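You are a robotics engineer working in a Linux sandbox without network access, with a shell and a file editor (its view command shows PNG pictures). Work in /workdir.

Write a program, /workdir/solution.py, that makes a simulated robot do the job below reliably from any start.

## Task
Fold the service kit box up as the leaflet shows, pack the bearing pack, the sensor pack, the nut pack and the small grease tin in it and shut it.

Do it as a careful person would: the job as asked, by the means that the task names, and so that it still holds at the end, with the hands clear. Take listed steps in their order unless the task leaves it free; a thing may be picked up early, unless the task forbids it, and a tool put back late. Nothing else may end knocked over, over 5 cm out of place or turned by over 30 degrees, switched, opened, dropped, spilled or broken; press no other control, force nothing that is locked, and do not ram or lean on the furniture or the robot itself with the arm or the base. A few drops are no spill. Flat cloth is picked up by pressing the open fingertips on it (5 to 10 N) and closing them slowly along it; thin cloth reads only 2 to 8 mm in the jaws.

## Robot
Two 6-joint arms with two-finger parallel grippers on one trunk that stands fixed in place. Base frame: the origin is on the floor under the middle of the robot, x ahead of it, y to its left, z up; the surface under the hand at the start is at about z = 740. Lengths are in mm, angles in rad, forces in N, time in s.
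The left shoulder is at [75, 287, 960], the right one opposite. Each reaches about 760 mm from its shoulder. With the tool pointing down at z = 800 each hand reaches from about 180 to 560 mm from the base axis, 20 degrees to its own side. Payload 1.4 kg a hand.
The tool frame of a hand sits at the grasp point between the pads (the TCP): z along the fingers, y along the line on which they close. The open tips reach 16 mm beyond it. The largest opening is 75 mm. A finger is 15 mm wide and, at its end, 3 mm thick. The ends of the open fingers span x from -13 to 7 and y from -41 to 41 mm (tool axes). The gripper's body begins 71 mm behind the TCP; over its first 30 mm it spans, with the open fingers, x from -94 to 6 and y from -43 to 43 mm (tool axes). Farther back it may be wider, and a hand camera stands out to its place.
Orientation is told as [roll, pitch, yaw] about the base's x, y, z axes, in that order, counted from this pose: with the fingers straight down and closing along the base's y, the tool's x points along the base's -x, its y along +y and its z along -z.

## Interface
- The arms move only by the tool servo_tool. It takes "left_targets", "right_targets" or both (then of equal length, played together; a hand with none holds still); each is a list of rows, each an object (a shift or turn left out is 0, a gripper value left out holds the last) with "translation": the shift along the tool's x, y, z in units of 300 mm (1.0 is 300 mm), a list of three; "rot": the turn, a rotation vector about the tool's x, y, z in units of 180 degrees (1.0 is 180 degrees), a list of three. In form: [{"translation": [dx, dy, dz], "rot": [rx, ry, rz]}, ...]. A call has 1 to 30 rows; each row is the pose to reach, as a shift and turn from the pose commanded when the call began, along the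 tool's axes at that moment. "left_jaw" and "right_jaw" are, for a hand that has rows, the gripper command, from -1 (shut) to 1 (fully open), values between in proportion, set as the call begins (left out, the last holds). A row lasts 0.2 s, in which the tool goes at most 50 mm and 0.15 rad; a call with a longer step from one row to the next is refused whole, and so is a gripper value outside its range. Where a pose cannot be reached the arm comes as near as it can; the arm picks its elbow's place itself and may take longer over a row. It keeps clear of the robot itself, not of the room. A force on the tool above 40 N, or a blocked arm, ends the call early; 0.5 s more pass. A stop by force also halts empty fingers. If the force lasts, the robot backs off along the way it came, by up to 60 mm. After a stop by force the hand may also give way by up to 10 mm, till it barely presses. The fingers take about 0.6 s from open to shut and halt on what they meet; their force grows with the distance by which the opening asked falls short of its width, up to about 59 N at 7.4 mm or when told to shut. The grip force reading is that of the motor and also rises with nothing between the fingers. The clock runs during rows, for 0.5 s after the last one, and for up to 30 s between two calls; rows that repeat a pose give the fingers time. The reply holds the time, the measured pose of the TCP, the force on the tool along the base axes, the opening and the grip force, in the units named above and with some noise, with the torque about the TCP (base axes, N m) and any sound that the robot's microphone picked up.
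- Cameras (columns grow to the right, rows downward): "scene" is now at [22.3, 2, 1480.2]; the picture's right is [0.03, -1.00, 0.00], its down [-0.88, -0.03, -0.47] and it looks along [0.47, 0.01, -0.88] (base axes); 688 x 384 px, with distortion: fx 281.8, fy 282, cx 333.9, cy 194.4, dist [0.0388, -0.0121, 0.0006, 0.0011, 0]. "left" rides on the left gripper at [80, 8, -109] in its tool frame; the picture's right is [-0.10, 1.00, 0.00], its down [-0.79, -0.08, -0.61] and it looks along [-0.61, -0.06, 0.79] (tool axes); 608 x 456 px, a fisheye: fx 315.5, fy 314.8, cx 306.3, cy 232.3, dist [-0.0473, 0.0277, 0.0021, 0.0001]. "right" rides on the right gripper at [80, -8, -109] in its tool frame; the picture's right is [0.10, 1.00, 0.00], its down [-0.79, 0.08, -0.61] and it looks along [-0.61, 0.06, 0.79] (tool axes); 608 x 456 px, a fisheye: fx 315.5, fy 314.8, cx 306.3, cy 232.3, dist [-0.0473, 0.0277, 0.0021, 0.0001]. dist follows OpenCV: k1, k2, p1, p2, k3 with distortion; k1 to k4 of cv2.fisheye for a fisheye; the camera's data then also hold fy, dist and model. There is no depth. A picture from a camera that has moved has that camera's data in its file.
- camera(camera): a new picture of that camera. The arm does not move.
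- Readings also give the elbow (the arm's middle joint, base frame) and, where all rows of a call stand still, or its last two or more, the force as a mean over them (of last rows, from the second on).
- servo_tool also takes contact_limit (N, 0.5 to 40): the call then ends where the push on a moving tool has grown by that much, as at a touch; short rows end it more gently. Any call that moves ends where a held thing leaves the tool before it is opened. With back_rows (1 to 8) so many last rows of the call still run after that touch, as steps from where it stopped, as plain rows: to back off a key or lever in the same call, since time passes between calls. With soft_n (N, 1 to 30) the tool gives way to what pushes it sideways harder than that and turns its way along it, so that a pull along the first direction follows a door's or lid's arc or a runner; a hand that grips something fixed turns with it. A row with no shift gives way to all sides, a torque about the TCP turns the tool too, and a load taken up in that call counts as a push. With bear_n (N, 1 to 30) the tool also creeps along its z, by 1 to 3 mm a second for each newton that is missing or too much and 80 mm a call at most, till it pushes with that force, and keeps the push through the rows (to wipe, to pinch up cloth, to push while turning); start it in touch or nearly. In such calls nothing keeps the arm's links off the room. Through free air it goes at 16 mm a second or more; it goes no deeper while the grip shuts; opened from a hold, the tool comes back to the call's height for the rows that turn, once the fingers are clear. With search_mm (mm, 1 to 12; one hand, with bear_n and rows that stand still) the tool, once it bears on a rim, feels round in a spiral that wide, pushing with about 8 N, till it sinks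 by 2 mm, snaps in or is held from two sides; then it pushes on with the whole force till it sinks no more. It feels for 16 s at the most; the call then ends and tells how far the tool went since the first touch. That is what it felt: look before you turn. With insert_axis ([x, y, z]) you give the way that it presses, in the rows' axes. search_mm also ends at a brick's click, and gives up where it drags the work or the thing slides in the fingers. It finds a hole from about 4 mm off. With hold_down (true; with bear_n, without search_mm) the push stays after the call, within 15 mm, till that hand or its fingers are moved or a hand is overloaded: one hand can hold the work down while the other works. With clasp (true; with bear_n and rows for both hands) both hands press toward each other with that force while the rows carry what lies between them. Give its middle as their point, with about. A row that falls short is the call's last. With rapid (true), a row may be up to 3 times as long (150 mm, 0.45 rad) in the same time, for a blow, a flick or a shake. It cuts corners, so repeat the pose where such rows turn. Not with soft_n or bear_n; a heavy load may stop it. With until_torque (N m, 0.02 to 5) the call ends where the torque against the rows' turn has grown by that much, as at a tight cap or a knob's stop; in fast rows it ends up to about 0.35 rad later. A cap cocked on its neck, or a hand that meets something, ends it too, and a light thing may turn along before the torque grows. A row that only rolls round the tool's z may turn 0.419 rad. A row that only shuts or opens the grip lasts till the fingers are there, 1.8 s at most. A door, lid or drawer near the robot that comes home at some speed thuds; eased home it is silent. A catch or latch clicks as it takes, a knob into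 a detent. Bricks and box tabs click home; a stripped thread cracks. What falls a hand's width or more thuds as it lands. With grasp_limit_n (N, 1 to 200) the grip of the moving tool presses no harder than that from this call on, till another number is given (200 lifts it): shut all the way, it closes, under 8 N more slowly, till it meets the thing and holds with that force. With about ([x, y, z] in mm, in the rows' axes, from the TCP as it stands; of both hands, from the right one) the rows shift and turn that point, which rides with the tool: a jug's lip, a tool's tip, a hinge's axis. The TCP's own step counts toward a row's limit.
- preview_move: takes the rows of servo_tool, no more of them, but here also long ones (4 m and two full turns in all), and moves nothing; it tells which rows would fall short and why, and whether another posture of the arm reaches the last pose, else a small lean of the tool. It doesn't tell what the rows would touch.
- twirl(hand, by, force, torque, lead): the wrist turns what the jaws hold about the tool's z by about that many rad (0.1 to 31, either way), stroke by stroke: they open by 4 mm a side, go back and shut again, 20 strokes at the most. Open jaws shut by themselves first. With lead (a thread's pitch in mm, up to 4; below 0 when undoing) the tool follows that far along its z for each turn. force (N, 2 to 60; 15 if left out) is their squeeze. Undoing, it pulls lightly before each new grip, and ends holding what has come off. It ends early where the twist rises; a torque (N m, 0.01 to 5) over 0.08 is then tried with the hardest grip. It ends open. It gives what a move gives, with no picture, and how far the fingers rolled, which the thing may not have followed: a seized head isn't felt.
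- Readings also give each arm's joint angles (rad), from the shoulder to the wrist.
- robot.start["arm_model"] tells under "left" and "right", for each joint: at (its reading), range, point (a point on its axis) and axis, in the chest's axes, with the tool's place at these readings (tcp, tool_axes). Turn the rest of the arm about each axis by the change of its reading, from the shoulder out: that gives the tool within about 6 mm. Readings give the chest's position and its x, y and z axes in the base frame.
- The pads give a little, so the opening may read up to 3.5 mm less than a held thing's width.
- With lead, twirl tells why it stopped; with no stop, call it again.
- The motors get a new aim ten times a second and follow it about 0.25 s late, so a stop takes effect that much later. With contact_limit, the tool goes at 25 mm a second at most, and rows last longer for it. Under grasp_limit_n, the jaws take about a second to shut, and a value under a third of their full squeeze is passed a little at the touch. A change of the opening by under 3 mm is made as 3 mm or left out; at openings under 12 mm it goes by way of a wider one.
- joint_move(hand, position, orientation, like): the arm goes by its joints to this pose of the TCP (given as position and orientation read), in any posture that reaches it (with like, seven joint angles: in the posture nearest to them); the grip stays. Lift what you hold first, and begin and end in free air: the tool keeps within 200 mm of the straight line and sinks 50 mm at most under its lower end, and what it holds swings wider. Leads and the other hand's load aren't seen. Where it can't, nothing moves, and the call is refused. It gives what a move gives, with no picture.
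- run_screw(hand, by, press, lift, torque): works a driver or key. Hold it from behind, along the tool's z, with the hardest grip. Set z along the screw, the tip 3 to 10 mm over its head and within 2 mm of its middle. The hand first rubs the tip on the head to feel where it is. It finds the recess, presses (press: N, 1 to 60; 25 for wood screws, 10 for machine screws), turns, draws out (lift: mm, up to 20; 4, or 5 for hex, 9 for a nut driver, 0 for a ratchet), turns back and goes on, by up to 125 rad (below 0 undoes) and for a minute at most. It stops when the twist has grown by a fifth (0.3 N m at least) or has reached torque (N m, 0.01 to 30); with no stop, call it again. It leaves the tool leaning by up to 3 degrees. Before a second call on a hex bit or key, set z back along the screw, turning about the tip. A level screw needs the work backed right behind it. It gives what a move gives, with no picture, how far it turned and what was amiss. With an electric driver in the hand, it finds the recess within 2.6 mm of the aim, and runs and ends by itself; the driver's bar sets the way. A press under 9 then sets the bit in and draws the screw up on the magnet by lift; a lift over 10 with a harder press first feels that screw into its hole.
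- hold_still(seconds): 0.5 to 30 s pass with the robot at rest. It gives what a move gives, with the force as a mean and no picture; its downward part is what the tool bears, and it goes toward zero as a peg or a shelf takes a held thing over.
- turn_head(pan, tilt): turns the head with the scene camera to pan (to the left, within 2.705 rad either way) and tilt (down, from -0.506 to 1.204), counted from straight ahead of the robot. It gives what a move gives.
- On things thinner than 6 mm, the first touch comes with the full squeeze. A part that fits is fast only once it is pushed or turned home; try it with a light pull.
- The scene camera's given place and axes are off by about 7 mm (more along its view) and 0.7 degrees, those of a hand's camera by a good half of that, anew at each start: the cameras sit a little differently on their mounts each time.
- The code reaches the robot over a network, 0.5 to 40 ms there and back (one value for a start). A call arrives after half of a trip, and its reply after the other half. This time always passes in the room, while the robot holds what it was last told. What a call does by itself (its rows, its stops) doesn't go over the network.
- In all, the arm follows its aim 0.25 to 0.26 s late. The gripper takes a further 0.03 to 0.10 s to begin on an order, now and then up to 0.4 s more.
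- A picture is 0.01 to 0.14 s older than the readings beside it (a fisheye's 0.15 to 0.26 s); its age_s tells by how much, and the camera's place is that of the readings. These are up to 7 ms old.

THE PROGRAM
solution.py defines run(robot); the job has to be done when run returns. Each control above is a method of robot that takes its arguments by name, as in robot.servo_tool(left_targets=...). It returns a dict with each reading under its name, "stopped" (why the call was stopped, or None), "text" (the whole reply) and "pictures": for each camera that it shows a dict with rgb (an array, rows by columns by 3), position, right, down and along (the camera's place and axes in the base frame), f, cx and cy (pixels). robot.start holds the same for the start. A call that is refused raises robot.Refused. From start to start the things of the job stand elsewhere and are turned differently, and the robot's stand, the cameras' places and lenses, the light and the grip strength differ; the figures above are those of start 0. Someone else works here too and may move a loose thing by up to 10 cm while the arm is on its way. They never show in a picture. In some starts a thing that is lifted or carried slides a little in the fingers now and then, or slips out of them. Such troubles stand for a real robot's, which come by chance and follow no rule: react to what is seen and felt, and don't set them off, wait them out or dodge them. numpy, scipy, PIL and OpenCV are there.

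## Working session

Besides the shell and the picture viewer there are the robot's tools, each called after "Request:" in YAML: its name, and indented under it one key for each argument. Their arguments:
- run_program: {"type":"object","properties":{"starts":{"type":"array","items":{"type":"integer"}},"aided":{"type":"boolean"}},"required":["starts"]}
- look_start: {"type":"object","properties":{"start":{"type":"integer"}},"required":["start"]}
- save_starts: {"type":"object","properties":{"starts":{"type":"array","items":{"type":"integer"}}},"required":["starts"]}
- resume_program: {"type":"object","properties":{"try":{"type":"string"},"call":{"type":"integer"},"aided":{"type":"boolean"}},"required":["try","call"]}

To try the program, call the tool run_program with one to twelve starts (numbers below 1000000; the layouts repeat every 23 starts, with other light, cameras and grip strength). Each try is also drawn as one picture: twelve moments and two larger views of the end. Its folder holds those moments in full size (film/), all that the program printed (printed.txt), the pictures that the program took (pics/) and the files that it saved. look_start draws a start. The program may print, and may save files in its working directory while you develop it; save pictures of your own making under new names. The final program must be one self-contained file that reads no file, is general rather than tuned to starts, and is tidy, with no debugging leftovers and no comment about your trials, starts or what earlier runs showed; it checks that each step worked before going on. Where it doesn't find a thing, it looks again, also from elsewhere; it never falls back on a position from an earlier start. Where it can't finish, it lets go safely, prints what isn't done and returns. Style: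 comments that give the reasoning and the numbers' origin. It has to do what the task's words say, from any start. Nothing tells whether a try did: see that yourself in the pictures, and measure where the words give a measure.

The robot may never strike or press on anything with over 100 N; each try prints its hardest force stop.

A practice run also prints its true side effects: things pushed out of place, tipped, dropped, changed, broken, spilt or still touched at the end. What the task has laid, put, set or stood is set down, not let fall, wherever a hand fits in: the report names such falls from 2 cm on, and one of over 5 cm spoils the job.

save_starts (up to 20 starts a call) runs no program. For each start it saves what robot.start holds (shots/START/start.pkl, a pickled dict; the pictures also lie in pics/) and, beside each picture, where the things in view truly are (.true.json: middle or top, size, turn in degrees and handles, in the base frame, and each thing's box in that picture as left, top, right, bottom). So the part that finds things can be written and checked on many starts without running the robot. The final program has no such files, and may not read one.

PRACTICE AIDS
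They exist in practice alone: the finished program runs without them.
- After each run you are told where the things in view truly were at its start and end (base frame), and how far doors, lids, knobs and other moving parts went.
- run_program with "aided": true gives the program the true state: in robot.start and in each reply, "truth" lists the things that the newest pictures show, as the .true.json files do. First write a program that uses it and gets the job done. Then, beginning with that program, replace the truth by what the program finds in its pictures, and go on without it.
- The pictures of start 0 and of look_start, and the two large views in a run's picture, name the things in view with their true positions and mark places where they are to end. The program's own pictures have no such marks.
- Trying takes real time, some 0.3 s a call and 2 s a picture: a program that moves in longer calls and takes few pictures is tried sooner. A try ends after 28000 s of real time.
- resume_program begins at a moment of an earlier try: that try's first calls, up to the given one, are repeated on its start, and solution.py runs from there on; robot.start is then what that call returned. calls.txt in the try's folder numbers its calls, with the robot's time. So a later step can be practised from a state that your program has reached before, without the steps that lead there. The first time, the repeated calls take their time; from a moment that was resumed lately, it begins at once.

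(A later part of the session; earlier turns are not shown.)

View /workdir/pics/m.png

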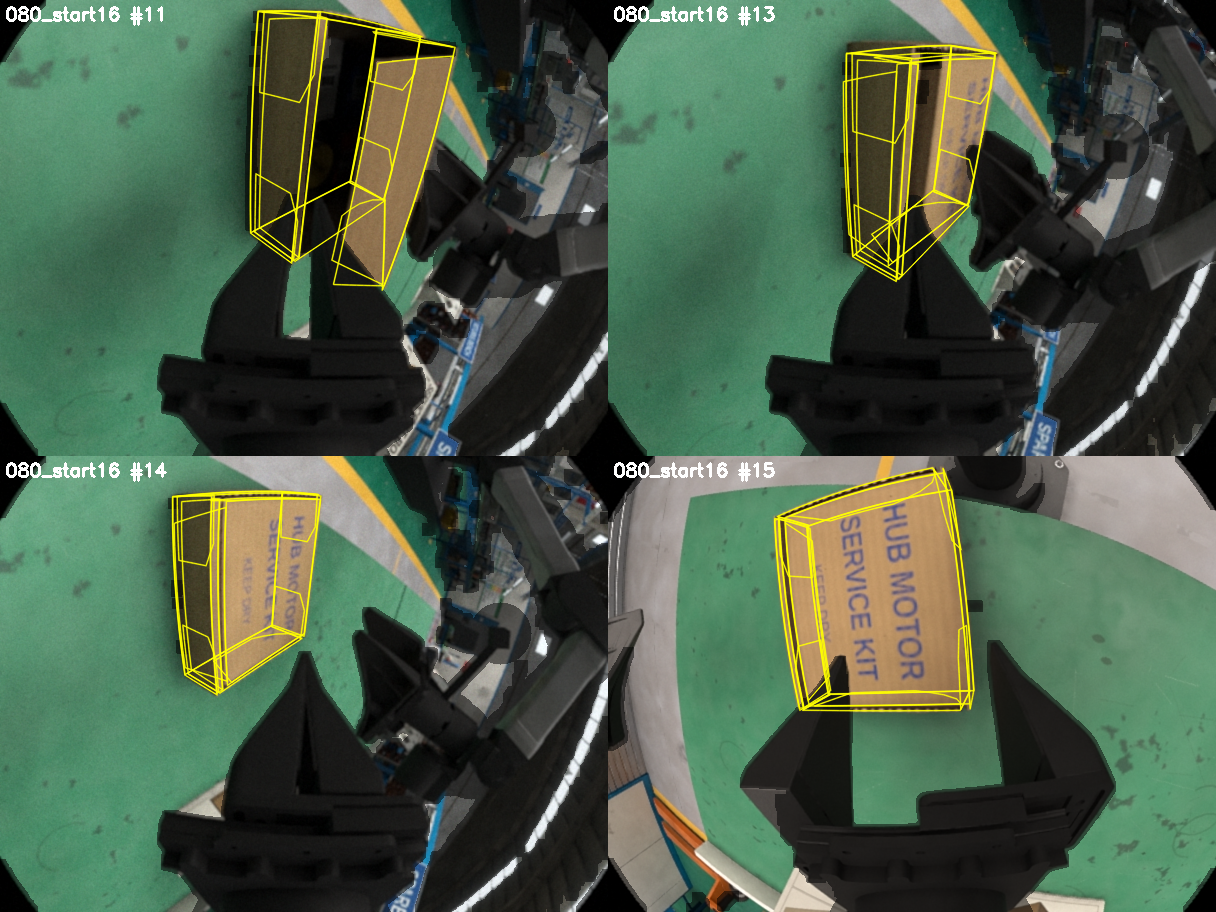

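```bash
cd /workdir; cat dev/dry.txt | tail -80; wc -l src/*.py
```

```text
076_start12 304s: ps+19 ps-18 ss-34 ss+11 pt34 tbe-32 tbe+24 find BE NU [405,70,26] tfe-32 [405,20,-10] tfe+17 sf38 r22 pfl42 pw+20 pw-14 sw-33 [405,30,20] sw+31 sb37 bfl21 NU! BE! SM! SE! sl26
076_start15 196s: ps-21 ss-36 NU SE [405,70,26] ps+41 ss+32 pt25 tfe-32 tbe+12 [405,55,-12] tbe-32 tfe+11 sf38 r18 pfl41 pw+30 pw-25 sw-33 [405,30,20] sw+32 sb37 bfl21 NU! BE! SM! SE! sl13
076_start16 302s: ps+30 ps-19 ss-29 ss+13 pt33 tbe-32 tbe+24 NU SE BE [405,70,26] tfe-32 [405,55,-12] tfe+12 sf38 r27 pfl41 pw+28 pw-22 sw-31 [405,30,20] sw+32 sb37 bfl24 NU! BE! rake-sm40 SM! SE! sl24
068_start4 159s: ps+28 ss+17 ps-17 ss-30 tbe-32 pt24 tbe+24 BE SM [405,70,26] tfe-32 [405,55,-12] tfe+12 sf37 r27 pfl42 pw-14 [405,20,-10] sw-33 [405,30,20] pw+44 sw+31 sb37 bfl26 NU! BE! SM! SE! sl34
068_start13 91s: ps--11 ss-38 NU SM [440,70,26] ps+22 ss+29 tbe-23 pt20 tfe-31 tbe+18 NU SE [445,-20,-10] tfe+21 sf38 r8 pfl44 pw-9 sw-33 [445,30,20] pw+44 sw+30 sb39 bfl33 NU! BE! SM SM SM SM SM SM SM SM SM DEFEAT the small grease tin has not worked
068_start20 149s: ps-21 ss-37 ps+13 ss+11 tbe-24 tbe+24 SM NU [405,70,26] pt23 tfe-32 [405,20,-10] tfe+18 sf34 r16 pfl44 pw+29 pw-18 sw-30 sw+9 sb37 bfl35 NU! BE! SM! SE! sl35
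064_start0 144s: ps-21 ss-24 BE [370,70,26] ps+24 ss+16 pt32 tfe-32 tbe+16 BE SM NU [405,0,0] tfe+24 tbe-13 sf37 r15 pfl40 pw-20 sw-11 [405,30,20] pw+40 sw+21 sb37 bfl21 NU! BE! SM! SE! sl26
079_start10 108s: ps-14 ss-39 SE NU SM BE [450,70,26] ps+21 ss+29 tbe-23 pt21 tfe-32 tbe+18 SE NU [450,-20,-10] tfe+24 sf36 r13 pfl43 [450,0,0] pw+30 pw-24 sw-33 sw+11 sb37 bfl33 NU! BE! SM! SE SE SE! sl38
079_start14 173s: ps-16 ss-37 ps+7 ss+11 tbe-24 tbe+24 SE [405,70,26] pt28 tfe-32 [405,55,-12] tfe+12 sf36 r22 pfl42 pw+23 pw-16 sw-34 [405,30,20] sw+32 sb37 bfl22 NU! BE! SM! SE! sl26
079_start17 129s: ps+42 ss+26 ps-14 ss-8 pt34 tbe+24 BE SM SE NU [405,70,26] tfe-32 [405,55,-12] tbe-32 tfe+12 sf38 r22 pfl41 pw-15 sw-33 [405,30,20] pw+43 sw+31 sb37 bfl21 NU! BE! SM! SE! sl31
079_start18 137s: ps+29 ss+31 ps-8 ss-36 tbe-32 pt11 NU BE SE [405,70,26] tfe-32 tbe+14 [405,55,-12] tfe+15 sf38 r30 pfl41 pw-15 [405,20,-10] sw-33 [405,30,20] pw+43 sw+31 sb37 bfl25 NU! BE! SM! SE! sl34
079_start19 206s: ps+28 ps-26 ss-32 ss+16 pt33 tbe-32 tbe+24 BE NU SE [405,70,26] tfe-32 [405,55,-12] tfe+12 sf38 r18 pfl42 pw+28 pw-25 sw-33 [405,30,20] sw+32 sb37 bfl21 NU! BE! SM! SE! sl15
   280 src/a_geom.py
   116 src/b_box.py
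   170 src/c_arms.py
   248 src/d_space.py
   116 src/e1_picture.py
   216 src/e2_belief.py
    97 src/e3_things.py
   192 src/e4_eyes.py
   114 src/f2_carry.py
   435 src/f_fold.py
   346 src/g_job.py
  2330 total
```

```bash
cd /workdir; cat src/f_fold.py
```

```text
# ---------------------------------------------------------------- the ways to fold

TORQUE = 1.25                      # N mm that a mm of crease resists with while it is being folded
SET = 0.58                         # the share of a fold that stays once it has been held for some seconds

# The creases' angles once the inner wall's tabs have clicked into the floor.
LOCKED = {"front": (90, 0), "top": (79, 0), "inner": (101, 0), **{name + end: (90, 0) for name in ("side", "front ear") for end in "+-"}}

# Where a hand may hold the blank down: panel, cost (the nearer to the floor the better), place in the flat blank.
FLOOR_SPOTS = [("floor", 0, (x, y)) for y in (-35, 35) for x in (0, -50, 50)]
HOLDING_SPOTS = FLOOR_SPOTS + [(name, cost, (x, y)) for name, cost, y in (("front", 2, -102), ("back", 2, 102), ("inner", 6, -158), ("lid", 6, 170))
                               for x in (0, -50, 50)]
LID_SPOTS = [("lid", cost, (x, y)) for cost, y in ((0, 190), (3, 160)) for x in (0, -40, 40)]


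def crease_length(name):
    panel = PANELS[name]
    p = apply(inverse(panel.crease), np.column_stack([panel.outline, np.zeros(len(panel.outline))]))
    return np.ptp(p[p[:, 0] < 0.5, 1])


def across(elevation, sign, lean=0):
    """In a crease's frame: fingers that point at the crease from this elevation and close across it."""
    return axes((-cos(elevation), 0, -sin(elevation)), (0, sign, 0)) @ ry(np.radians(lean))


def against(key, way, box, names, opening=0):
    """Shift a key along `way` to where its fingers just touch these panels, coming from that way."""
    balls = place_balls(key.pose, hand_balls("left", opening)[:2 * len(FINGER)])
    shift = 60.0
    for _ in range(12):
        gap = box.gaps(balls + np.append(way * shift, 0))[among(names)].min()
        shift -= gap
        if gap < 0.3 or shift < -10:
            break
    return key.shifted(way * shift)


def flank_slope(R, outward):
    """By how many degrees the flank of the shut fingers that faces against `outward` looks upward."""
    near, far = (turn(frame(R=R), [(x, y, z) for x in (6, back) for y in (-thick, thick)]) for z, thick, back in ((16, 3, -6), (0, 5.3, -18)))
    run = (far @ outward).min() - (near @ outward).min()
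    return np.degrees(np.arctan2(run, 16 * -R[2, 2]))


def polar(radius, angle):
    """A vector in a crease's frame."""
    return np.array([radius * cos(angle), 0, radius * sin(angle)])


def stages(start, end, step):
    return np.linspace(start, end, int(abs(end - start) / step) + 2)


def push(box, name, along, R, effort=1.0, finger=0.0):
    """Fingers that push a panel round a level crease: by its edge while it is low, later on its face."""
    C, family = box.crease(name, along), [name] if name.startswith("side") else with_children(name)
    ahead = [other for other in family if other in (name, "inner") or box.angles[other] < 50]
    corners = apply(inverse(C), np.vstack([box.corners(other) for other in ahead])) * (1, 0, 1)
    edge = turn(C, corners[np.linalg.norm(corners, axis=1).argmax()])
    span, out = np.linalg.norm(edge), unit(edge)
    normal, level = np.cross(C[:3, 1], out), np.cross(C[:3, 1], UP)
    rise = np.degrees(np.arctan2(out[2], out @ level)) % 360
    face = np.clip((rise - 60) / 30, 0, 1)
    radius = span - face * np.clip(0.3 * span, 17, 45)
    tip = C[:3, 3] + radius * out + (1 - face) * 17 * R[:, 2]
    # A fingertip that drags on the table would wedge: it keeps 7 mm above it, if the edge is high enough.
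    tip[2] = max(tip[2], TABLE + np.clip(C[2, 3] + edge[2] - TABLE - 9, 3.5, 7))
    key = against(key_at(np.eye(4), tip, R, (0, finger, TIP)), level if rise < 90 else normal, box, family, 2 * abs(finger))
    # Friction lifts the edge only while the fingers also push toward the crease.
    slant = np.clip(rise + flank_slope(R, level) + 15, 28, 90)
    lift = TORQUE * crease_length(name) / radius
    # Panels with a second crease would buckle there under the full push.
    inward = {"front": 3, "back": 1.5}.get(name, 6)
    force = -effort * lift * normal - (1 - face) * max(lift * cos(slant) / sin(slant), inward * cos(rise)) * out
    return Step(key.pushing(force), 2 * abs(finger), box, with_children(name) + ["table"], speed=25 if span < 120 else 45,
                steer=-normal if effort else None)


def push_plan(box, name, top, along, R, finger=0.0):
    start = box.angles[name]
    steps = [push(box.but({name: angle}), name, along, R, float(angle > start), finger) for angle in stages(start, top, 15)]
    beside = Step(steps[0].key.shifted(17 * box.crease(name)[:3, 0]), steps[0].opening, box, ["table"], exact=True)
    touch = Step(steps[0].key.pushing((0, 0, 0)), steps[0].opening, box, steps[0].touching, speed=25)
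    return [drawn_out(beside, 50), beside, touch] + steps


class Work:
    """An operation on the box.

    Its options are pairs of a cost and the arguments of one way to plan it. `places` are where the box may be
    put for it, the best first: y and yaw (degrees) at which the arms' reach and joint limits allow it.
    """
    spots, locked = HOLDING_SPOTS, False

    def __init__(self, name, places=()):
        self.name, self.places = name, places

    def __str__(self):
        return f"{type(self).__name__.lower()} of the {self.name}"

    def holds(self, eyes, box, steps, hand):
        """The options of the hand that holds the box down meanwhile, and the steps that it has to leave room for."""
        boxes = [step.box for step in steps[::max(len(steps) // 3, 1)] + steps[-1:]]
        return [(cost + extra, (spot, R, boxes)) for name, extra, spot in self.spots
                if all(later.lies_flat(name) for later in boxes) and on_map(eyes.from_edge, apply(box.base, [(*spot, 0)]))[0] > 20
                for cost, R in leanings(np.eye(4), (0.5, SIGN[hand], 0), 30)], steps[::2] + steps[-1:]

    def hold_plan(self, box, spot, R, boxes):
        """Shut fingertips pressing on a panel that lies on the table."""
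        key = key_at(box.base, (*spot, CARD + 1), box.base[:3, :3].T @ R, force=(0, 0, -20))
        flat = [name for name in PANELS if boxes[0].lies_flat(name)] + ["table"]
        return ([Step(key.shifted(-65 * R[:, 2]), 0, box)] + [Step(key.shifted(z * UP), 0, box, flat) for z in (6, 2, -2)] +
                [Step(key.pushing((0, 0, -10)), 0, box, flat, weighs=True)] + [Step(key, 0, later, flat) for later in boxes])

    def act(self, space, hand, steps):
        return space.perform(hand, steps)


class Pinch(Work):
    """Lift a panel that lies flat: one fingertip presses beside its crease, the other pinches its edge."""
    spots = None

    def length(self):
        return PANELS[self.name].length + (PANELS["inner"].length if self.name == "top" else 0)

    def options(self, eyes, box):
        reach, options = crease_length(self.name) / 2 - 30, []
        for along in (0, -reach, reach):
            crease, edge, beyond = on_map(eyes.from_edge, apply(box.crease(self.name, along), [(x, 0, 0) for x in (-5, self.length(), self.length() + 12)]))
            # The outer fingertip must not catch on the table's edge: it stands on the table, or the card overhangs.
            risk = 3 * max(8 - max(beyond, -edge), 0)
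            options += [(abs(along) / 30 + risk + abs(lean) + (38 - top) * 1.5, (along, sign, lean, top)) for sign in (1, -1)
                        for lean in (0, -15, 15, -30, 30) for top in (38, 33, 28, 23) if crease > 10]
        return options

    def plan(self, box, along, sign, lean, top):
        name = self.name
        C, start = box.crease(name, along), box.angles[name] + (box.angles["inner"] if name == "top" else 0)
        corner = -6 * np.sign(lean)
        lead = max(start, 0) + 4.5           # by this the panel is ahead of the line between the fingertips
        span = self.length() * cos(lead)
        weight = 26 if start < 8 else 20
        touching = ["table", PANELS[name].parent] + with_children(name)

        def step(z, tilt, opening, press=0, inward=0.0, **manner):
            inward *= np.clip((35 - tilt) / 20, 0, 1) * (1 if start < 8 else 0.6)
            key = key_at(C, (-5, 0, z), across(90 + tilt, sign, lean), (corner, -sign * opening / 2, TIP), (-inward * press, 0, -press))
            return Step(key, opening, box.but({name: tilt + lead}), touching, **manner)

        wide = span + 14
        steps = [step(40, -4.5, wide), step(7, -4.5, wide), step(0, -4.5, wide, 1, speed=12), step(0, -4.5, wide, 14, speed=12, weighs=True),
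                 step(0, -4.5, wide, weight, speed=12), step(0, -4.5, wide, weight, 0.31, speed=12), step(0, -4.5, span + 2, weight, 0.31, grip=11)]
        steps += [step(0, tilt, span + 1, weight, 0.31, grip=11, spin=5) for tilt in np.linspace(-4.5, top, 4)[1:]]
        steps[-1].hold = 8
        steps += [Step(steps[-1].key.pushing((0, 0, -press)), 75, steps[-1].box, touching) for press in (10, 0)]
        return steps + [drawn_out(steps[-1], 50, box)]

    def outcome(self, box):
        return {"inner" if self.name == "top" else self.name: (15, 10)}


class Sweep(Work):
    """Push a panel whose edge is off the table so far past its place that it stays there when it springs back."""
    TOPS = {"side": 150, "front": 90, "wing": 152, "back": 90}

    def __init__(self, name, places):
        super().__init__(name, places)
        # Held beyond the floor, the box would fold at the crease opposite the wall.
        kind = name.rstrip("+-")
        self.top, self.spots = self.TOPS[kind], {"side": HOLDING_SPOTS, "wing": LID_SPOTS}.get(kind, FLOOR_SPOTS)

    def options(self, eyes, box):
        reach = crease_length(self.name) / 2 - 25
        outward = box.crease(self.name)[:3, 0]
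        return [(cost + abs(along) / 30 + max(-flank_slope(R, outward), 0), (along, R))
                for along in (0, -reach, reach) for cost, R in leanings(np.eye(4), -outward, 15)]

    def plan(self, box, along, R):
        steps = push_plan(box, self.name, self.top, along, R)
        steps[-1].hold = 10
        # The way back ends where the panel no longer follows.
        steps += [Step(step.key.pushing((0, 0, 0)), 0, step.box, step.touching) for step in steps[-2:2:-1]
                  if step.box.angles[self.name] > SET * self.top - 15]
        return steps + [drawn_out(steps[-1], 55)]

    def outcome(self, box):
        return {"front": {"front": (42, 15), "inner": (30, 15)}, "back": {"back": (35, 12), "lid": (9, 10)}}.get(
            self.name, {self.name: (SET * self.top, 25)})


class Twist(Work):
    """Fingers that reach down along an ear's upright crease, hold the ear by its faces and turn it in."""

    def options(self, eyes, box):
        return [(abs(lean) / 2 + 2 * (150 - top) + i, (top, sign, lean, upright))
                for sign in (1, -1) for lean in (0, -12, 12, -24, 24) for top in (150, 142, 134) for i, upright in enumerate((89, 80))]

    def plan(self, box, top, sign, lean, upright):
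        name, side = self.name, PANELS[self.name].parent
        start, held = box.angles[name], box.but({side: upright})
        down, radius = -np.sign(box.crease(name)[2, 1]), PANELS[name].length - (9 if sign > 0 else 16)

        def step(shape, angle, opening, **manner):
            R = held.crease(name, fold=angle)[:3, :3] @ axes((0, down, 0), (sign, 0, 0)) @ ry(np.radians(lean))
            key = key_at(np.eye(4), apply(shape.crease(name, fold=angle), (radius, down * 4, 0)), R)
            return Step(key, opening, shape.but({name: angle}), [name], **manner)

        wide = 30 + abs(upright - box.angles[side]) / 2
        steps = [step(box, start, wide), step(held, start, wide)] + [step(held, angle, 3, grip=40) for angle in stages(start, top, 25)]
        steps[-1].hold = 12
        rest = min(SET * top, 90)
        steps += [step(held, rest, 3, grip=40), step(box, rest, 3, grip=40), step(box, rest, 24)]
        return [drawn_out(steps[0], 45)] + steps + [drawn_out(steps[-1], 45)]

    def outcome(self, box):
        return {self.name: (84, 25)}


class Roll(Work):
    """Open fingers astride the front wall: the leading one rolls the inner wall over, the other backs the front."""

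    def options(self, eyes, box):
        return [(abs(along - 40) / 2, (along, sign)) for along in (40, 30, 50, 58) for sign in (1, -1)]

    def plan(self, box, along, sign):
        start, top, inner = (box.angles[name] for name in ("front", "top", "inner"))
        C, family = box.crease("front", sign * along), with_children("front")
        touching, wide = family + ["front ear+", "front ear-"], 52

        def on_wall(front, top, over):
            """The spot on the inner wall that the leading fingertip keeps to."""
            return (polar(PANELS["front"].length, front) + polar(PANELS["top"].length, front + top) + polar(34, front + over) +
                    polar(CARD / 2, front + over - 90))

        def step(front, top, over, force, tilt=36, opening=wide):
            key = key_at(C, on_wall(front, top, over), across(90 - tilt, sign), (0, -sign * opening / 2, TIP), force)
            return Step(key, opening, box.but({"front": front, "top": top, "inner": over - top}), touching, speed=25)

        steps = []
        for angle in np.linspace(start, 90, 3):
            steps.append(step(angle, top, top + inner, polar(2.2 * (angle - start) / (90 - start + 1), angle + 90)))
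            steps[-1].key = against(steps[-1].key, C[:3, 0], steps[-1].box, family, wide).pushing(steps[-1].key.force)
        steps = [Step(steps[0].key.shifted(turn(C, shift)), wide, box) for shift in ((30, 0, 40), (10, 0, 0))] + steps
        steps += [step(90, 12, over, polar(3.5, 180 + over)) for over in np.linspace(top + inner, 90, 4)[1:]]
        backing = np.array([CARD / 2, 0, 22])
        for top, over, press, squeeze in ((12, 100, 12, 0), (15, 120, 16, 4), (25, 140, 14, 7), (45, 160, 12, 8), (60, 180, 12, 9)):
            line = on_wall(90, top, over) - backing
            tilt = np.clip(np.degrees(np.arctan2(line[2], -line[0])) - (over - 100) / 10, -5, 36)
            steps.append(step(90, top, over, (0, 0, -press), tilt, np.linalg.norm(line)))
            steps[-1].opening -= squeeze
        done = steps[-1].box.but({"top": 90, "inner": 90, "side+": 90, "side-": 90})

        def seat(lean, height, press, opening=10, grip=8):
            key = key_at(C, (-3.4, 0, height), across(90, sign, lean), (-6, 0, TIP))
            return Step(Key(key.pose, (0, 0, -press), (-85, 0, -71)), opening, done, touching + ["body", "side+", "side-"], speed=20, grip=grip)

        steps += [seat(0, 19, 0), seat(12, 9, 5), seat(24, 9, 10), seat(26, 9, 20), seat(20, 9, 0), seat(20, 9, 0, 26, None)]
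        return steps + [seat(0, 75, 0, 26, None)]

    def act(self, space, hand, steps):
        arms, clicks = space.arms, space.arms.clicks
        space.perform(hand, steps[:8])
        for step in steps[8:13]:
            space.perform(hand, [step])
            space.eyes.note("roll", hand)  # DEV
            if arms.lag(hand)[2] < -20:
                raise Trouble("the inner wall has jammed")
        if not 6 < arms.opening(hand) < 17:
            raise Trouble("the two walls are not between the fingers")
        if space.perform(hand, steps[13:-3]):
            for press in (25, 29, 33, 37, 41):
                if arms.clicks >= clicks + 2 or arms.opening(hand) < 5 or not arms.move(rest=4, **{hand: steps[-4].key.pushing((0, 0, -press))}):
                    break
                space.eyes.note(f"seat {press}", hand)  # DEV
        self.locked = arms.clicks > clicks
        return space.perform(hand, steps[-3:])

    def outcome(self, box):
        if not self.locked:
            return {"front": (55, 20), "top": (30, 10), "inner": (70, 25)}
        return LOCKED


class Bend(Work):
    """Fingers that hold the flap by its faces and turn it; the lid leans back as far as the wrist needs."""

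    def options(self, eyes, box):
        return [((118 - top) * 2 + (50 - low) / 4 + abs(lean) / 3 + abs(along - 30) / 10, (top, low, along * sign, sign, lean))
                for top in (118, 110) for low in (45, 30, 15, 2) for along in (30, 0, 50) for sign in (1, -1) for lean in (0, -15, 15, -30)]

    def plan(self, box, top, low, along, sign, lean):
        back, start = box.angles["back"], box.angles["flap"]

        def step(share, angle, opening, **manner):
            shape = box.but({"back": back + share * min(low - back, 0), "flap": angle})
            key = key_at(shape.crease("flap", along, angle), (14, 0, 0), across(0, sign, lean))
            return Step(key, opening, shape, ["flap", "lid"], **manner)

        steps = [step(0, start, 30)] + [step(share, start + share * (top - start), 3, grip=45) for share in np.linspace(0, 1, 6)]
        steps[-1].hold = 12
        steps += [step(0.6, SET * top, 3, grip=45), step(0.6, SET * top, 26)]
        return [drawn_out(steps[0], 50)] + steps + [drawn_out(steps[-1], 50)]

    def outcome(self, box):
        return {"back": (box.angles["back"] - 7, 6), "flap": (67, 15)}


def way_to(box, goal, share=1.0):
    """The box on its way to a place. It turns with its long lid on the robot's side, away from the leaflet."""
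    start, end = (np.array([*T[:2, 3], (np.arctan2(T[1, 0], T[0, 0]) + np.pi / 2) % (2 * np.pi) - np.pi / 2]) for T in (box.base, goal))
    count = int(share * np.linalg.norm((end - start) * (1, 1, 200)) / 40) + 2
    return [box.but(base=on_table(*place)) for place in np.linspace(start, start + share * (end - start), count)]


class Drag(Work):
    """Fingers that take a standing wall by its faces and slide the box to a place, or a part of the way."""
    spots = None

    def __init__(self, goal):
        super().__init__("box")
        self.goal = goal

    def options(self, eyes, box):
        return [(60 * (1 - share) + abs(lean) / 3 + abs(along) / 15, (name, along, sign, lean, share))
                for name in SIDES if box.angles[name] > 55 for along in (0, -40, 40) for sign in (1, -1)
                for lean in (0, -15, 15, -30, 30) for share in (1, 0.6, 0.3)]

    def plan(self, box, name, along, sign, lean, share):
        # Leant inward a little, a loose wall keeps the floor on the table.
        angle = box.angles[name]
        held = np.clip(90, angle, angle + 5)

        def step(shape, angle, opening, lift=0, **manner):
            key = key_at(shape.crease(name, along, angle), (PANELS[name].length - 22, 0, 0), across(0, sign, lean))
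            return Step(key.shifted(lift * UP), opening, shape, [name], **manner)

        way = way_to(box, self.goal, share)
        steps = [step(box, angle, 34), step(box, angle, 3, grip=25)] + [step(shape, held, 3, 2, grip=25, spin=20) for shape in way]
        steps += [step(way[-1], angle, 3, grip=25, spin=20, exact=True), step(way[-1], angle, 26)]
        return [drawn_out(steps[0], 50)] + steps + [drawn_out(steps[-1], 50)]

    def outcome(self, box):
        return {}


class Shut(Work):
    """Open fingers: the leading one pushes the lid over, and the other comes to stand behind the back wall."""
    LATE = 8                       # so many of its last steps come after the other hand has left the front wall

    def options(self, eyes, box):
        return [(abs(lean) / 3, (sign, lean)) for sign in (1, -1) for lean in (0, -12, 12, -24, 24)]

    def plan(self, box, sign, lean):
        upright, half = box.but({"back": 90}), 35
        C = box.crease("back")

        def tilted(tilt):
            return C[:3, :3] @ across(90 - tilt, sign, lean)

        def step(angle, tilt=None, press=0.0):
            shape = upright.but({"lid": angle, "flap": box.angles["flap"] if angle < 66 else 100})
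            lid = shape.crease("lid", fold=angle)
            point, radius = (-6 * np.sign(lean), -sign * half, TIP), 55
            if tilt is None:
                # The rear fingertip stays 2 mm behind the wall and 18 mm under the hinge.
                rear = apply(inverse(lid), apply(shape.crease("lid"), (-18, 0, -CARD / 2 - 2)))
                radius = rear[0] + np.sqrt(4 * half ** 2 - (rear[2] + CARD / 2) ** 2)
                tilt = 90 - angle + np.degrees(np.arcsin((rear[2] + CARD / 2) / (2 * half)))
            key = key_at(np.eye(4), apply(lid, (radius, 0, -CARD / 2)), tilted(tilt), point, press * lid[:3, 2])
            return Step(key, 2 * half, shape, ["lid", "back"], speed=35, exact=not press)

        steps = push_plan(box, "back", 90, 0, tilted(32), -sign * half)
        steps += [push(upright.but({"lid": max(box.angles["lid"], 15)}), "lid", 0, tilted(32), 1.0, -sign * half)]
        steps += [step(30, 32), step(45, 36), step(58), step(69), step(73), step(77), step(83), step(90), step(90, press=8), step(90)]
        return steps + [drawn_out(steps[-1], 100)]

    def holds(self, eyes, box, steps, hand):
        steps = steps[:-self.LATE][-3:]
        return [(abs(lean) / 2 + abs(along) / 10 + abs(elevation - 42), (along, sign, lean, elevation, [step.box for step in steps[1:]]))
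                for along in (0, -30, 30) for sign in (1, -1) for lean in (0, -15, 15) for elevation in (42, 35)], steps

    def hold_plan(self, box, along, sign, lean, elevation, boxes):
        """Slightly open fingers astride the front wall's upper edge: one presses on its top, one backs its face."""
        C, touching, half = box.crease("front", along), with_children("front"), 5
        key = key_at(C, (2 - 2 * half * sin(elevation), 0, 53), across(elevation, sign, lean), (-6 * np.sign(lean), -sign * half, TIP))
        beside, above = (Step(key.shifted(turn(C, shift)), 2 * half, box, touching, speed=25) for shift in ((10, 0, 4), (0, 0, 3)))
        return [drawn_out(beside, 45), beside, above] + [Step(key.pushing((0, 0, -12)), 2 * half, later, touching, speed=25) for later in boxes]

    def tuck_plan(self, box, along, sign, lean):
        """Shut fingertips on the flap's face draw the lid down, and bend the flap in before it meets the front wall."""
        back, start = box.angles["back"], box.angles["flap"]
        high = 180 - back - box.angles["lid"]

        def step(slope, angle, dip, radius=30):
            shape = box.but({"back": 89, "lid": 91 - slope, "flap": angle}) if angle > start else box
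            F = shape.crease("flap", along, angle)
            R = box.crease("front")[:3, :3] @ across(dip, sign, lean)
            key = against(key_at(np.eye(4), apply(F, (radius, 0, 0)), R), -F[:3, 2], shape, ["flap"])
            return Step(key, 0, shape, ["flap", "lid"] + with_children("front"), speed=20, exact=True)

        steps = [step(high, start, 42), step(high, 85, 38), step(high, 104, 34), step(21, 104, 34), step(17, 104, 34), step(13, 102, 34, 27)]
        away = Step(steps[-1].key.shifted(turn(box.base, (0, -22, 6))), 0, steps[-1].box, ["flap"])
        return [drawn_out(steps[0], 50), drawn_out(steps[0], 10)] + steps + [away, drawn_out(away, 50)]

    def act(self, space, hand, steps):
        arms, eyes, other = space.arms, space.eyes, OTHER[hand]
        early, late = steps[:-self.LATE], steps[-self.LATE:]
        space.perform(hand, early)
        space.withdraw(other)
        eyes.expect({"back": (90, 3), "lid": (58, 6), "flap": (eyes.box.angles["flap"], 6)})
        eyes.glance(other)
        options = [(abs(lean) / 2 + abs(along) / 10, (along, sign, lean)) for along in (0, -20, 20) for sign in (1, -1) for lean in (0, -15, 15)]
        choice = space.choose(other, options, partial(self.tuck_plan, eyes.box), space.swept(hand, early[-1:] + late[:3]))
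        if choice is None:
            raise Trouble("the flap cannot be reached")
        tuck = space.approach(other, self.tuck_plan, choice[1])
        space.perform(other, tuck[:5])
        for lid, finger in zip(late[:3], tuck[5:8]):
            arms.move(20, **{hand: lid.key, other: finger.key})
            arms.settle(hand)
            arms.settle(other)
            eyes.note("in", other)  # DEV
        space.perform(hand, late[3:4])
        space.perform(other, tuck[-2:])
        eyes.expect({"lid": (83, 4), "flap": (90, 20)})
        eyes.glance(other)
        if eyes.box.angles["flap"] < 75:
            raise Trouble("the flap has missed the box")
        return space.perform(hand, late[4:])

    def outcome(self, box):
        return {"back": (89, 5), "lid": (92, 12), "flap": (88, 8)}
```

```bash
cd /workdir; cat src/g_job.py
```

```text
# ---------------------------------------------------------------- the job

# Where the box may be put for a work: y and yaw (degrees), the best first. Worked out from the arms' reach and
# joint limits, so that one place serves as many works in a row as can be.
FAR_SIDE = [(70, 26), (120, 25), (60, 35), (160, 20), (0, 20), (160, 35)]
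FRONT = [(55, -12), (45, -22), (20, -10), (20, -22), (65, -24), (0, 0), (60, -34), (-20, -10)]
FAR_WING = [(30, 20), (0, 28), (60, 28), (0, 10), (30, 38)]
NEAR_WING = [(20, -10), (0, 0), (0, -20), (40, 10)]
LID = [(30, 10), (30, 20), (0, 0), (80, 0), (30, -15)]
ELSEWHERE = [(y, yaw) for yaw in (0, 15, -15, 32, -32) for y in (0, 70, -50, 140)]
ENOUGH = 5                         # the merit from which a work is done where the box lies


class Job:
    def __init__(self, robot):
        self.robot, self.eyes = robot, Eyes(robot)
        self.arms = self.eyes.arms
        self.space = Space(self.arms, self.eyes)
        self.surveyed, self.locked, self.attempts = False, False, Counter()

    def count(self, what, most):
        self.attempts[what] += 1
        if self.attempts[what] > most:
            raise Defeat(f"the {what} has not worked")

    def clear_view(self):
        for hand in HANDS:
            self.space.park(hand)

    def find_blank(self):
        self.clear_view()
        for pan, tilt in ((0.12, 1.1), (0.4, 1.0), (-0.3, 1.0), (0.1, 0.8)):
            self.arms.take(self.robot.turn_head(pan=pan, tilt=tilt))
            if self.eyes.survey():
                break
        else:
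            raise Defeat("the flat box is not to be seen")
        # Two views from each hand teach the filter most of that arm's errors.
        for hand in HANDS:
            for wanted in ((0.4, 0, -1), (-0.3, 0.5 * SIGN[hand], -1)):
                if self.space.view(hand, self.eyes.box.base[:3, 3], wanted):
                    self.eyes.glance(hand)
            self.space.park(hand)
        self.eyes.map_table(self.eyes.glance("scene"))
        self.surveyed = True

    def find_item(self, item):
        """Look for an item with the head, and then with the hands: where it was, and all over the table."""
        eyes, last, item.pose = self.eyes, item.pose, None
        self.clear_view()
        if eyes.find_items(eyes.glance("scene"), [item]):
            return
        spots = [last[:3, 3]] if last is not None else []
        spots += [eyes.box.base[:3, 3]] * self.locked + [(x, y, TABLE) for y in (-120, -330, 100, 330) for x in (380, 600)]
        for spot in spots:
            hand = "right" if spot[1] < 50 else "left"
            if self.space.view(hand, np.array(spot), (0.3, 0, -1)) and eyes.find_items(eyes.glance(hand), [item]):
                return
        raise Defeat(f"the {item.name} is not to be found")

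    def inspect(self, *cameras):
        """Look at the box till its place and the angles of the creases last worked on are clear."""
        eyes = self.eyes
        for camera in cameras:
            eyes.glance(camera)
        if eyes.doubts or eyes.lost:
            eyes.glance("scene")
        for turn_number in range(4):
            if eyes.lost:
                self.clear_view()
                eyes.glance("scene")
            if not eyes.doubts and not eyes.lost:
                return
            C = eyes.box.crease(next(iter(eyes.doubts), "front"))
            hand = OTHER[cameras[-1]] if turn_number % 2 else cameras[-1]
            way = C[:3, 1] * np.sign(C[:3, 1] @ (C[:3, 3] - shoulder(hand))) * (1, 1, 0)
            if self.space.view(hand, C[:3, 3], (way if turn_number < 2 else -0.3 * way) - UP):
                eyes.glance(hand)
        eyes.doubts.clear()

    def assign(self, work, box, at_least=-np.inf):
        """How a work is best done: merit, hand, its arguments, and those of the other hand's hold; None if it cannot be."""
        space, plan = self.space, partial(work.plan, box)
        # A work that has failed is tried in another of the good ways.
        spread = 12 * (self.attempts[str(work)] > 0 and not isinstance(work, Drag))
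        options = dict.fromkeys(HANDS, [(cost + space.chance.uniform(0, spread), arguments) for cost, arguments in work.options(self.eyes, box)])
        choices = {hand: space.choose(hand, options[hand], plan, None, at_least) for hand in HANDS}
        for _ in range(8):
            hand = max(HANDS, key=lambda hand: choices[hand][2] if choices[hand] else -np.inf)
            if choices[hand] is None:
                break
            steps, arguments, merit = choices[hand]
            if work.spots is None:
                return merit, hand, arguments, None
            holds, meanwhile = work.holds(self.eyes, box, steps, OTHER[hand])
            hold = space.choose(OTHER[hand], holds, partial(work.hold_plan, box), space.swept(hand, meanwhile))
            if hold is not None:
                return merit, hand, arguments, hold[1]
            options[hand] = [option for option in options[hand] if option[1] is not arguments]
            choices[hand] = space.choose(hand, options[hand], plan, None, at_least)
        return None

    def carry_out(self, work, merit, hand, arguments, hold):
        space, eyes, other = self.space, self.eyes, OTHER[hand]
        print(f"== {work}: {hand} {merit:.0f}", [(a if isinstance(a, str) else round(a)) if np.isscalar(a) else a[:, 2].round(1).tolist() for a in arguments], hold and hold[0], f"call {self.robot.n}")  # DEV
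        self.count(str(work), 24 if isinstance(work, Drag) else 8)
        before, begun = eyes.box, False
        try:
            if hold is None:
                space.make_room(hand, work.plan(before, *arguments))
            else:
                space.make_room(other, work.hold_plan(before, *hold))
                space.perform(other, space.approach(other, work.hold_plan, hold))
            steps, begun = space.approach(hand, work.plan, arguments), True
            if not work.act(space, hand, steps):
                raise Trouble("the hand was stopped")
        except Trouble as trouble:
            print(f"{work}: {trouble}")
            space.withdraw(hand)
        if hold is not None:
            space.withdraw(other, 80)          # from the floor to well above the walls
        if begun:
            eyes.expect(work.outcome(before), steps[-1].box.base if isinstance(work, Drag) else None)
        self.locked = self.locked or work.locked
        self.inspect(*((hand,) if hold is None else (other, hand)))

    def place_for(self, work, merit):
        """A place where a work can be done with more than this merit; None if there is none."""
        eyes, best, tried = self.eyes, None, set()
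        items, eyes.items = eyes.items, {}                 # those in the way will be moved
        # The arms are cramped nearer than x = 405: the box goes there only to keep off the leaflet.
        for places, nearest in product((work.places, ELSEWHERE), (405, 370, 335)):
            for y, yaw in places if merit < 2 * ENOUGH else ():
                x = next(x for x in range(nearest, 600, 5) if on_map(eyes.from_edge, [(x, y)])[0] > 100 or x > 590)
                if merit < 2 * ENOUGH and (x, y, yaw) not in tried:
                    tried.add((x, y, yaw))
                    goal = on_table(x, y, np.radians(yaw))
                    gaps = [on_map(eyes.to_leaflet, np.argwhere(footprint(box)) * CELL + MAP_CORNER).min() for box in way_to(eyes.box, goal)]
                    choice = min(gaps) >= min(gaps[0] - 4, 5) and self.assign(work, eyes.box.but(base=goal), merit)
                    if choice:
                        merit, best = choice[0], goal
        eyes.items = items
        return best

    def move_box(self, goal):
        eyes = self.eyes
        taken = np.any([footprint(box) for box in way_to(eyes.box, goal)], 0)
        if not self.locked:
            # The flat front's corners, 203 mm from the floor's middle, will swing about all the places in FRONT.
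            taken |= np.hypot(MAP[..., 0] - goal[0, 3], np.minimum(MAP[..., 1] - FRONT[0][0], 0)) < 203
        room = distance_to(taken) - 20
        for item in eyes.items.values():
            if item.pose is None:
                self.find_item(item)
        for item in sorted(eyes.items.values(), key=lambda item: item.pose[1, 3]):
            while not item.packed and on_map(room, apply(item.pose, item.rim(0))).min() < -8:
                self.put_aside(item, room)
        for _ in range(4):
            drag = Drag(goal)
            choice = self.assign(drag, eyes.box)
            if choice is None:
                raise Defeat("the box cannot be moved to where the arms reach it")
            self.carry_out(drag, *choice)
            shift, angle = separation(goal, eyes.box.base)
            if shift < 12 and angle < 0.08:
                return

    def advance(self, works):
        """Do the one of these works that suits best as the box lies, or else move the box for the first."""
        choices = [(self.assign(work, self.eyes.box), work) for work in works]
        choice, work = max(choices, key=lambda entry: entry[0][0] if entry[0] else -np.inf)
        if (choice is None or choice[0] < ENOUGH) and max(self.eyes.box.angles[side] for side in SIDES) > 55:
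            place = self.place_for(works[0], choice[0] + ENOUGH if choice else -np.inf)
            if place is not None:
                self.count(f"placing for the {works[0]}", 4)
                return self.move_box(place)
        if choice is None:
            raise Defeat(f"the arms have no way to do the {works[0]}")
        self.carry_out(work, *choice)

    def folds_left(self):
        """The works that may come next, by the leaflet's steps and the angles that the creases have kept."""
        angle = self.eyes.box.angles

        def upright(name, least, places):
            # At 17 degrees an edge is well enough off the table for a finger to push it; 12 may do.
            if angle[name] < (17 if self.attempts[str(Pinch(name))] < 2 else 12):
                return [Pinch(name, places)]
            return [] if angle[name] >= least else [Sweep(name, places)]

        if not self.locked:
            # The ears of a side that leans out by 15 degrees stand so high that the inner wall jams on them.
            sides = [work for end in "+-" if max(angle["front ear" + end], angle["back ear" + end]) < 30
                     for work in upright("side" + end, 77, FAR_SIDE)]
            def ear(name, places):
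                return [Twist(name, places)] * int(angle[name] < 70)

            # The inner wall's edge is got off the table before the front ears stand in the gripper's way.
            edge = [Pinch("top", FAR_SIDE)] * int(angle["front"] + angle["top"] + angle["inner"] < 15)
            ears = ear("back ear+", FAR_SIDE) + (edge or ear("front ear-", FAR_SIDE) + ear("front ear+", FRONT)) + ear("back ear-", FRONT)
            return sides or ears or [Roll("inner wall", FRONT) if angle["front"] > 27 else Sweep("front", FRONT)]
        if angle["back"] < 15:
            # The wings and the flap can only be got off the table while the lid still lies on it.
            return (upright("wing-", 75, NEAR_WING) + upright("flap", 13, LID) + upright("wing+", 75, FAR_WING)) or [Sweep("back", LID)]
        return [Bend("flap", LID)] if angle["flap"] < 55 else []

    def choose_carry(self, item, goals):
        """The best hand, grasp and goal for moving an item; None if there are none."""
        space, box, best = self.space, self.eyes.box, (-np.inf, None)
        pose, item.pose = item.pose, None                  # it is no obstacle to the fingers that take it
        for hand in HANDS:
            picks = [(space.ease(hand, pick_plan(box, pose, *grasp)), cost, grasp) for cost, grasp in grasps(item)]
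            for ease, cost, grasp in sorted((pick for pick in picks if pick[0] is not None), key=lambda pick: pick[1] - pick[0])[:8]:
                if ease - cost > best[0]:
                    put = space.choose(hand, [(extra + cost, (goal,)) for extra, goal in goals], partial(put_plan, box, pose, *grasp), None, best[0])
                    if put is not None:
                        best = min(put[2], ease - cost), (hand, grasp, put[1][0])
        item.pose = pose
        return best[1]

    def sight(self, item, hand, steps):
        """Go to where these steps begin and look at an item from there; True if it still lies about where it did."""
        before = item.pose
        self.space.make_room(hand, steps)
        self.space.travel(hand, steps[0].key.pose, 75)
        self.follow(item, hand)
        item.pose = item.turned_like(before)
        shift, angle = separation(before, item.pose)
        return shift < 25 and angle < 0.35 and np.allclose(self.arms.key[hand].pose, steps[0].key.pose, atol=5)

    def follow(self, item, hand):
        if not self.eyes.find_items(self.eyes.glance(hand), [item], 150):
            self.find_item(item)

    def carry(self, item, goals):
        """Try to take an item to the best of these places; False if none is within reach as it lies."""
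        space, eyes, arms = self.space, self.eyes, self.arms
        choice = self.choose_carry(item, goals)
        if choice is None:
            return False
        self.count(f"carrying of the {item.name}", 10)
        hand, grasp, goal = choice
        print(f"== carry {item.name}: {hand} z {grasp[0].pose[:3, 2].round(2)} {item.pose[:2, 3]} -> {goal[:3, 3]} call {self.robot.n}")  # DEV
        planned_for = eyes.box.base
        try:
            if not self.sight(item, hand, pick_plan(eyes.box, item.pose, *grasp) + put_plan(eyes.box, item.pose, *grasp, goal)):
                return True
            arms.carrying = space.perform(hand, pick_plan(eyes.box, item.pose, *grasp))
            eyes.note("grasp", hand)  # DEV
            if not arms.carrying or abs(arms.opening(hand) - grasp[1]) > 7 or not space.perform(hand, put_plan(eyes.box, item.pose, *grasp, goal)[:-LOWERING]):
                raise Trouble("it is not held")
            if goal[2, 3] > TABLE:
                eyes.glance(hand)
                goal = eyes.box.base @ inverse(planned_for) @ goal
            if not space.perform(hand, put_plan(eyes.box, item.pose, *grasp, goal)[-LOWERING:]):
                raise Trouble("it is not set down")
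            item.pose = goal
        except Trouble as trouble:
            print(f"{item.name}: {trouble}")
            space.withdraw(hand, 90)
        arms.carrying = False
        self.follow(item, hand)
        return True

    def rake(self, item):
        """Draw an item nearer that lies too far away to be grasped."""
        space, eyes = self.space, self.eyes
        self.count(f"fetching of the {item.name}", 14)
        options = {hand: rakes(item, eyes, hand) for hand in HANDS}
        pose, item.pose = item.pose, None                  # it is no obstacle to the fingers that draw it
        choices = [(space.choose(hand, options[hand], partial(rake_plan, eyes.box, pose)), hand) for hand in HANDS]
        item.pose = pose
        choice, hand = max(choices, key=lambda entry: entry[0][2] if entry[0] else -np.inf)
        if choice is None:
            raise Defeat(f"the {item.name} is out of reach")
        print(f"== rake {item.name}: {hand} {choice[2]:.0f} {choice[1][0].T[[0, 2]].round(2).tolist()} {item.pose[:2, 3]} by {choice[1][1]} over {choice[1][3]} call {self.robot.n}")  # DEV
        if self.sight(item, hand, choice[0]):
            space.perform(hand, rake_plan(eyes.box, item.pose, *choice[1]))
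            self.follow(item, hand)

    def put_aside(self, item, room):
        if not self.carry(item, spare_places(item, self.eyes, room)):
            self.rake(item)

    def pack(self, item):
        if item.pose is None:
            self.find_item(item)
        elif not self.carry(item, slots(item, self.eyes)):
            # A grasp that reaches far is too slanted for the box: the item is brought nearer first.
            self.put_aside(item, distance_to(footprint(self.eyes.box)) - 40)

    def is_shut(self):
        angle = self.eyes.box.angles
        return angle["back"] > 80 and angle["back"] + angle["lid"] > 174 and angle["flap"] > 75

    def next_step(self):
        """Do the next thing that the scene calls for; False when there is none left."""
        loose = [self.eyes.items[name] for name in SLOTS if not self.eyes.items[name].packed]
        if not self.surveyed:
            self.find_blank()
        elif self.is_shut() and not loose:
            self.clear_view()
            return False
        elif self.folds_left():
            self.advance(self.folds_left())
        elif loose:
            self.pack(loose[0])
        else:
            self.advance([Shut("lid", LID)])
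        return True

    def let_go(self):
        for hand in HANDS:
            with suppress(Trouble):
                self.space.withdraw(hand)
        self.arms.carrying = False

    def undone(self):
        tasks = ["folding the box"] * (not self.locked or bool(self.folds_left()))
        tasks += [f"packing the {name}" for name, item in self.eyes.items.items() if not item.packed]
        return tasks + ["shutting the lid"] * (not self.is_shut())

    def run(self):
        while True:
            try:
                if not self.next_step():
                    return
            except Trouble as trouble:
                # Trouble between two works, on an arm's way: both hands back off before the next try.
                print(trouble)
                self.count("moving of the arms", 15)
                self.let_go()


def run(robot):
    job = Job(robot)
    try:
        job.run()
        print("The box is folded, packed and shut.")
    except Defeat as defeat:
        job.let_go()
        with suppress(Trouble):
            job.clear_view()
        print(f"Stopped, as {defeat}. Not done: {', '.join(job.undone()) or 'parking the arms'}.")
```

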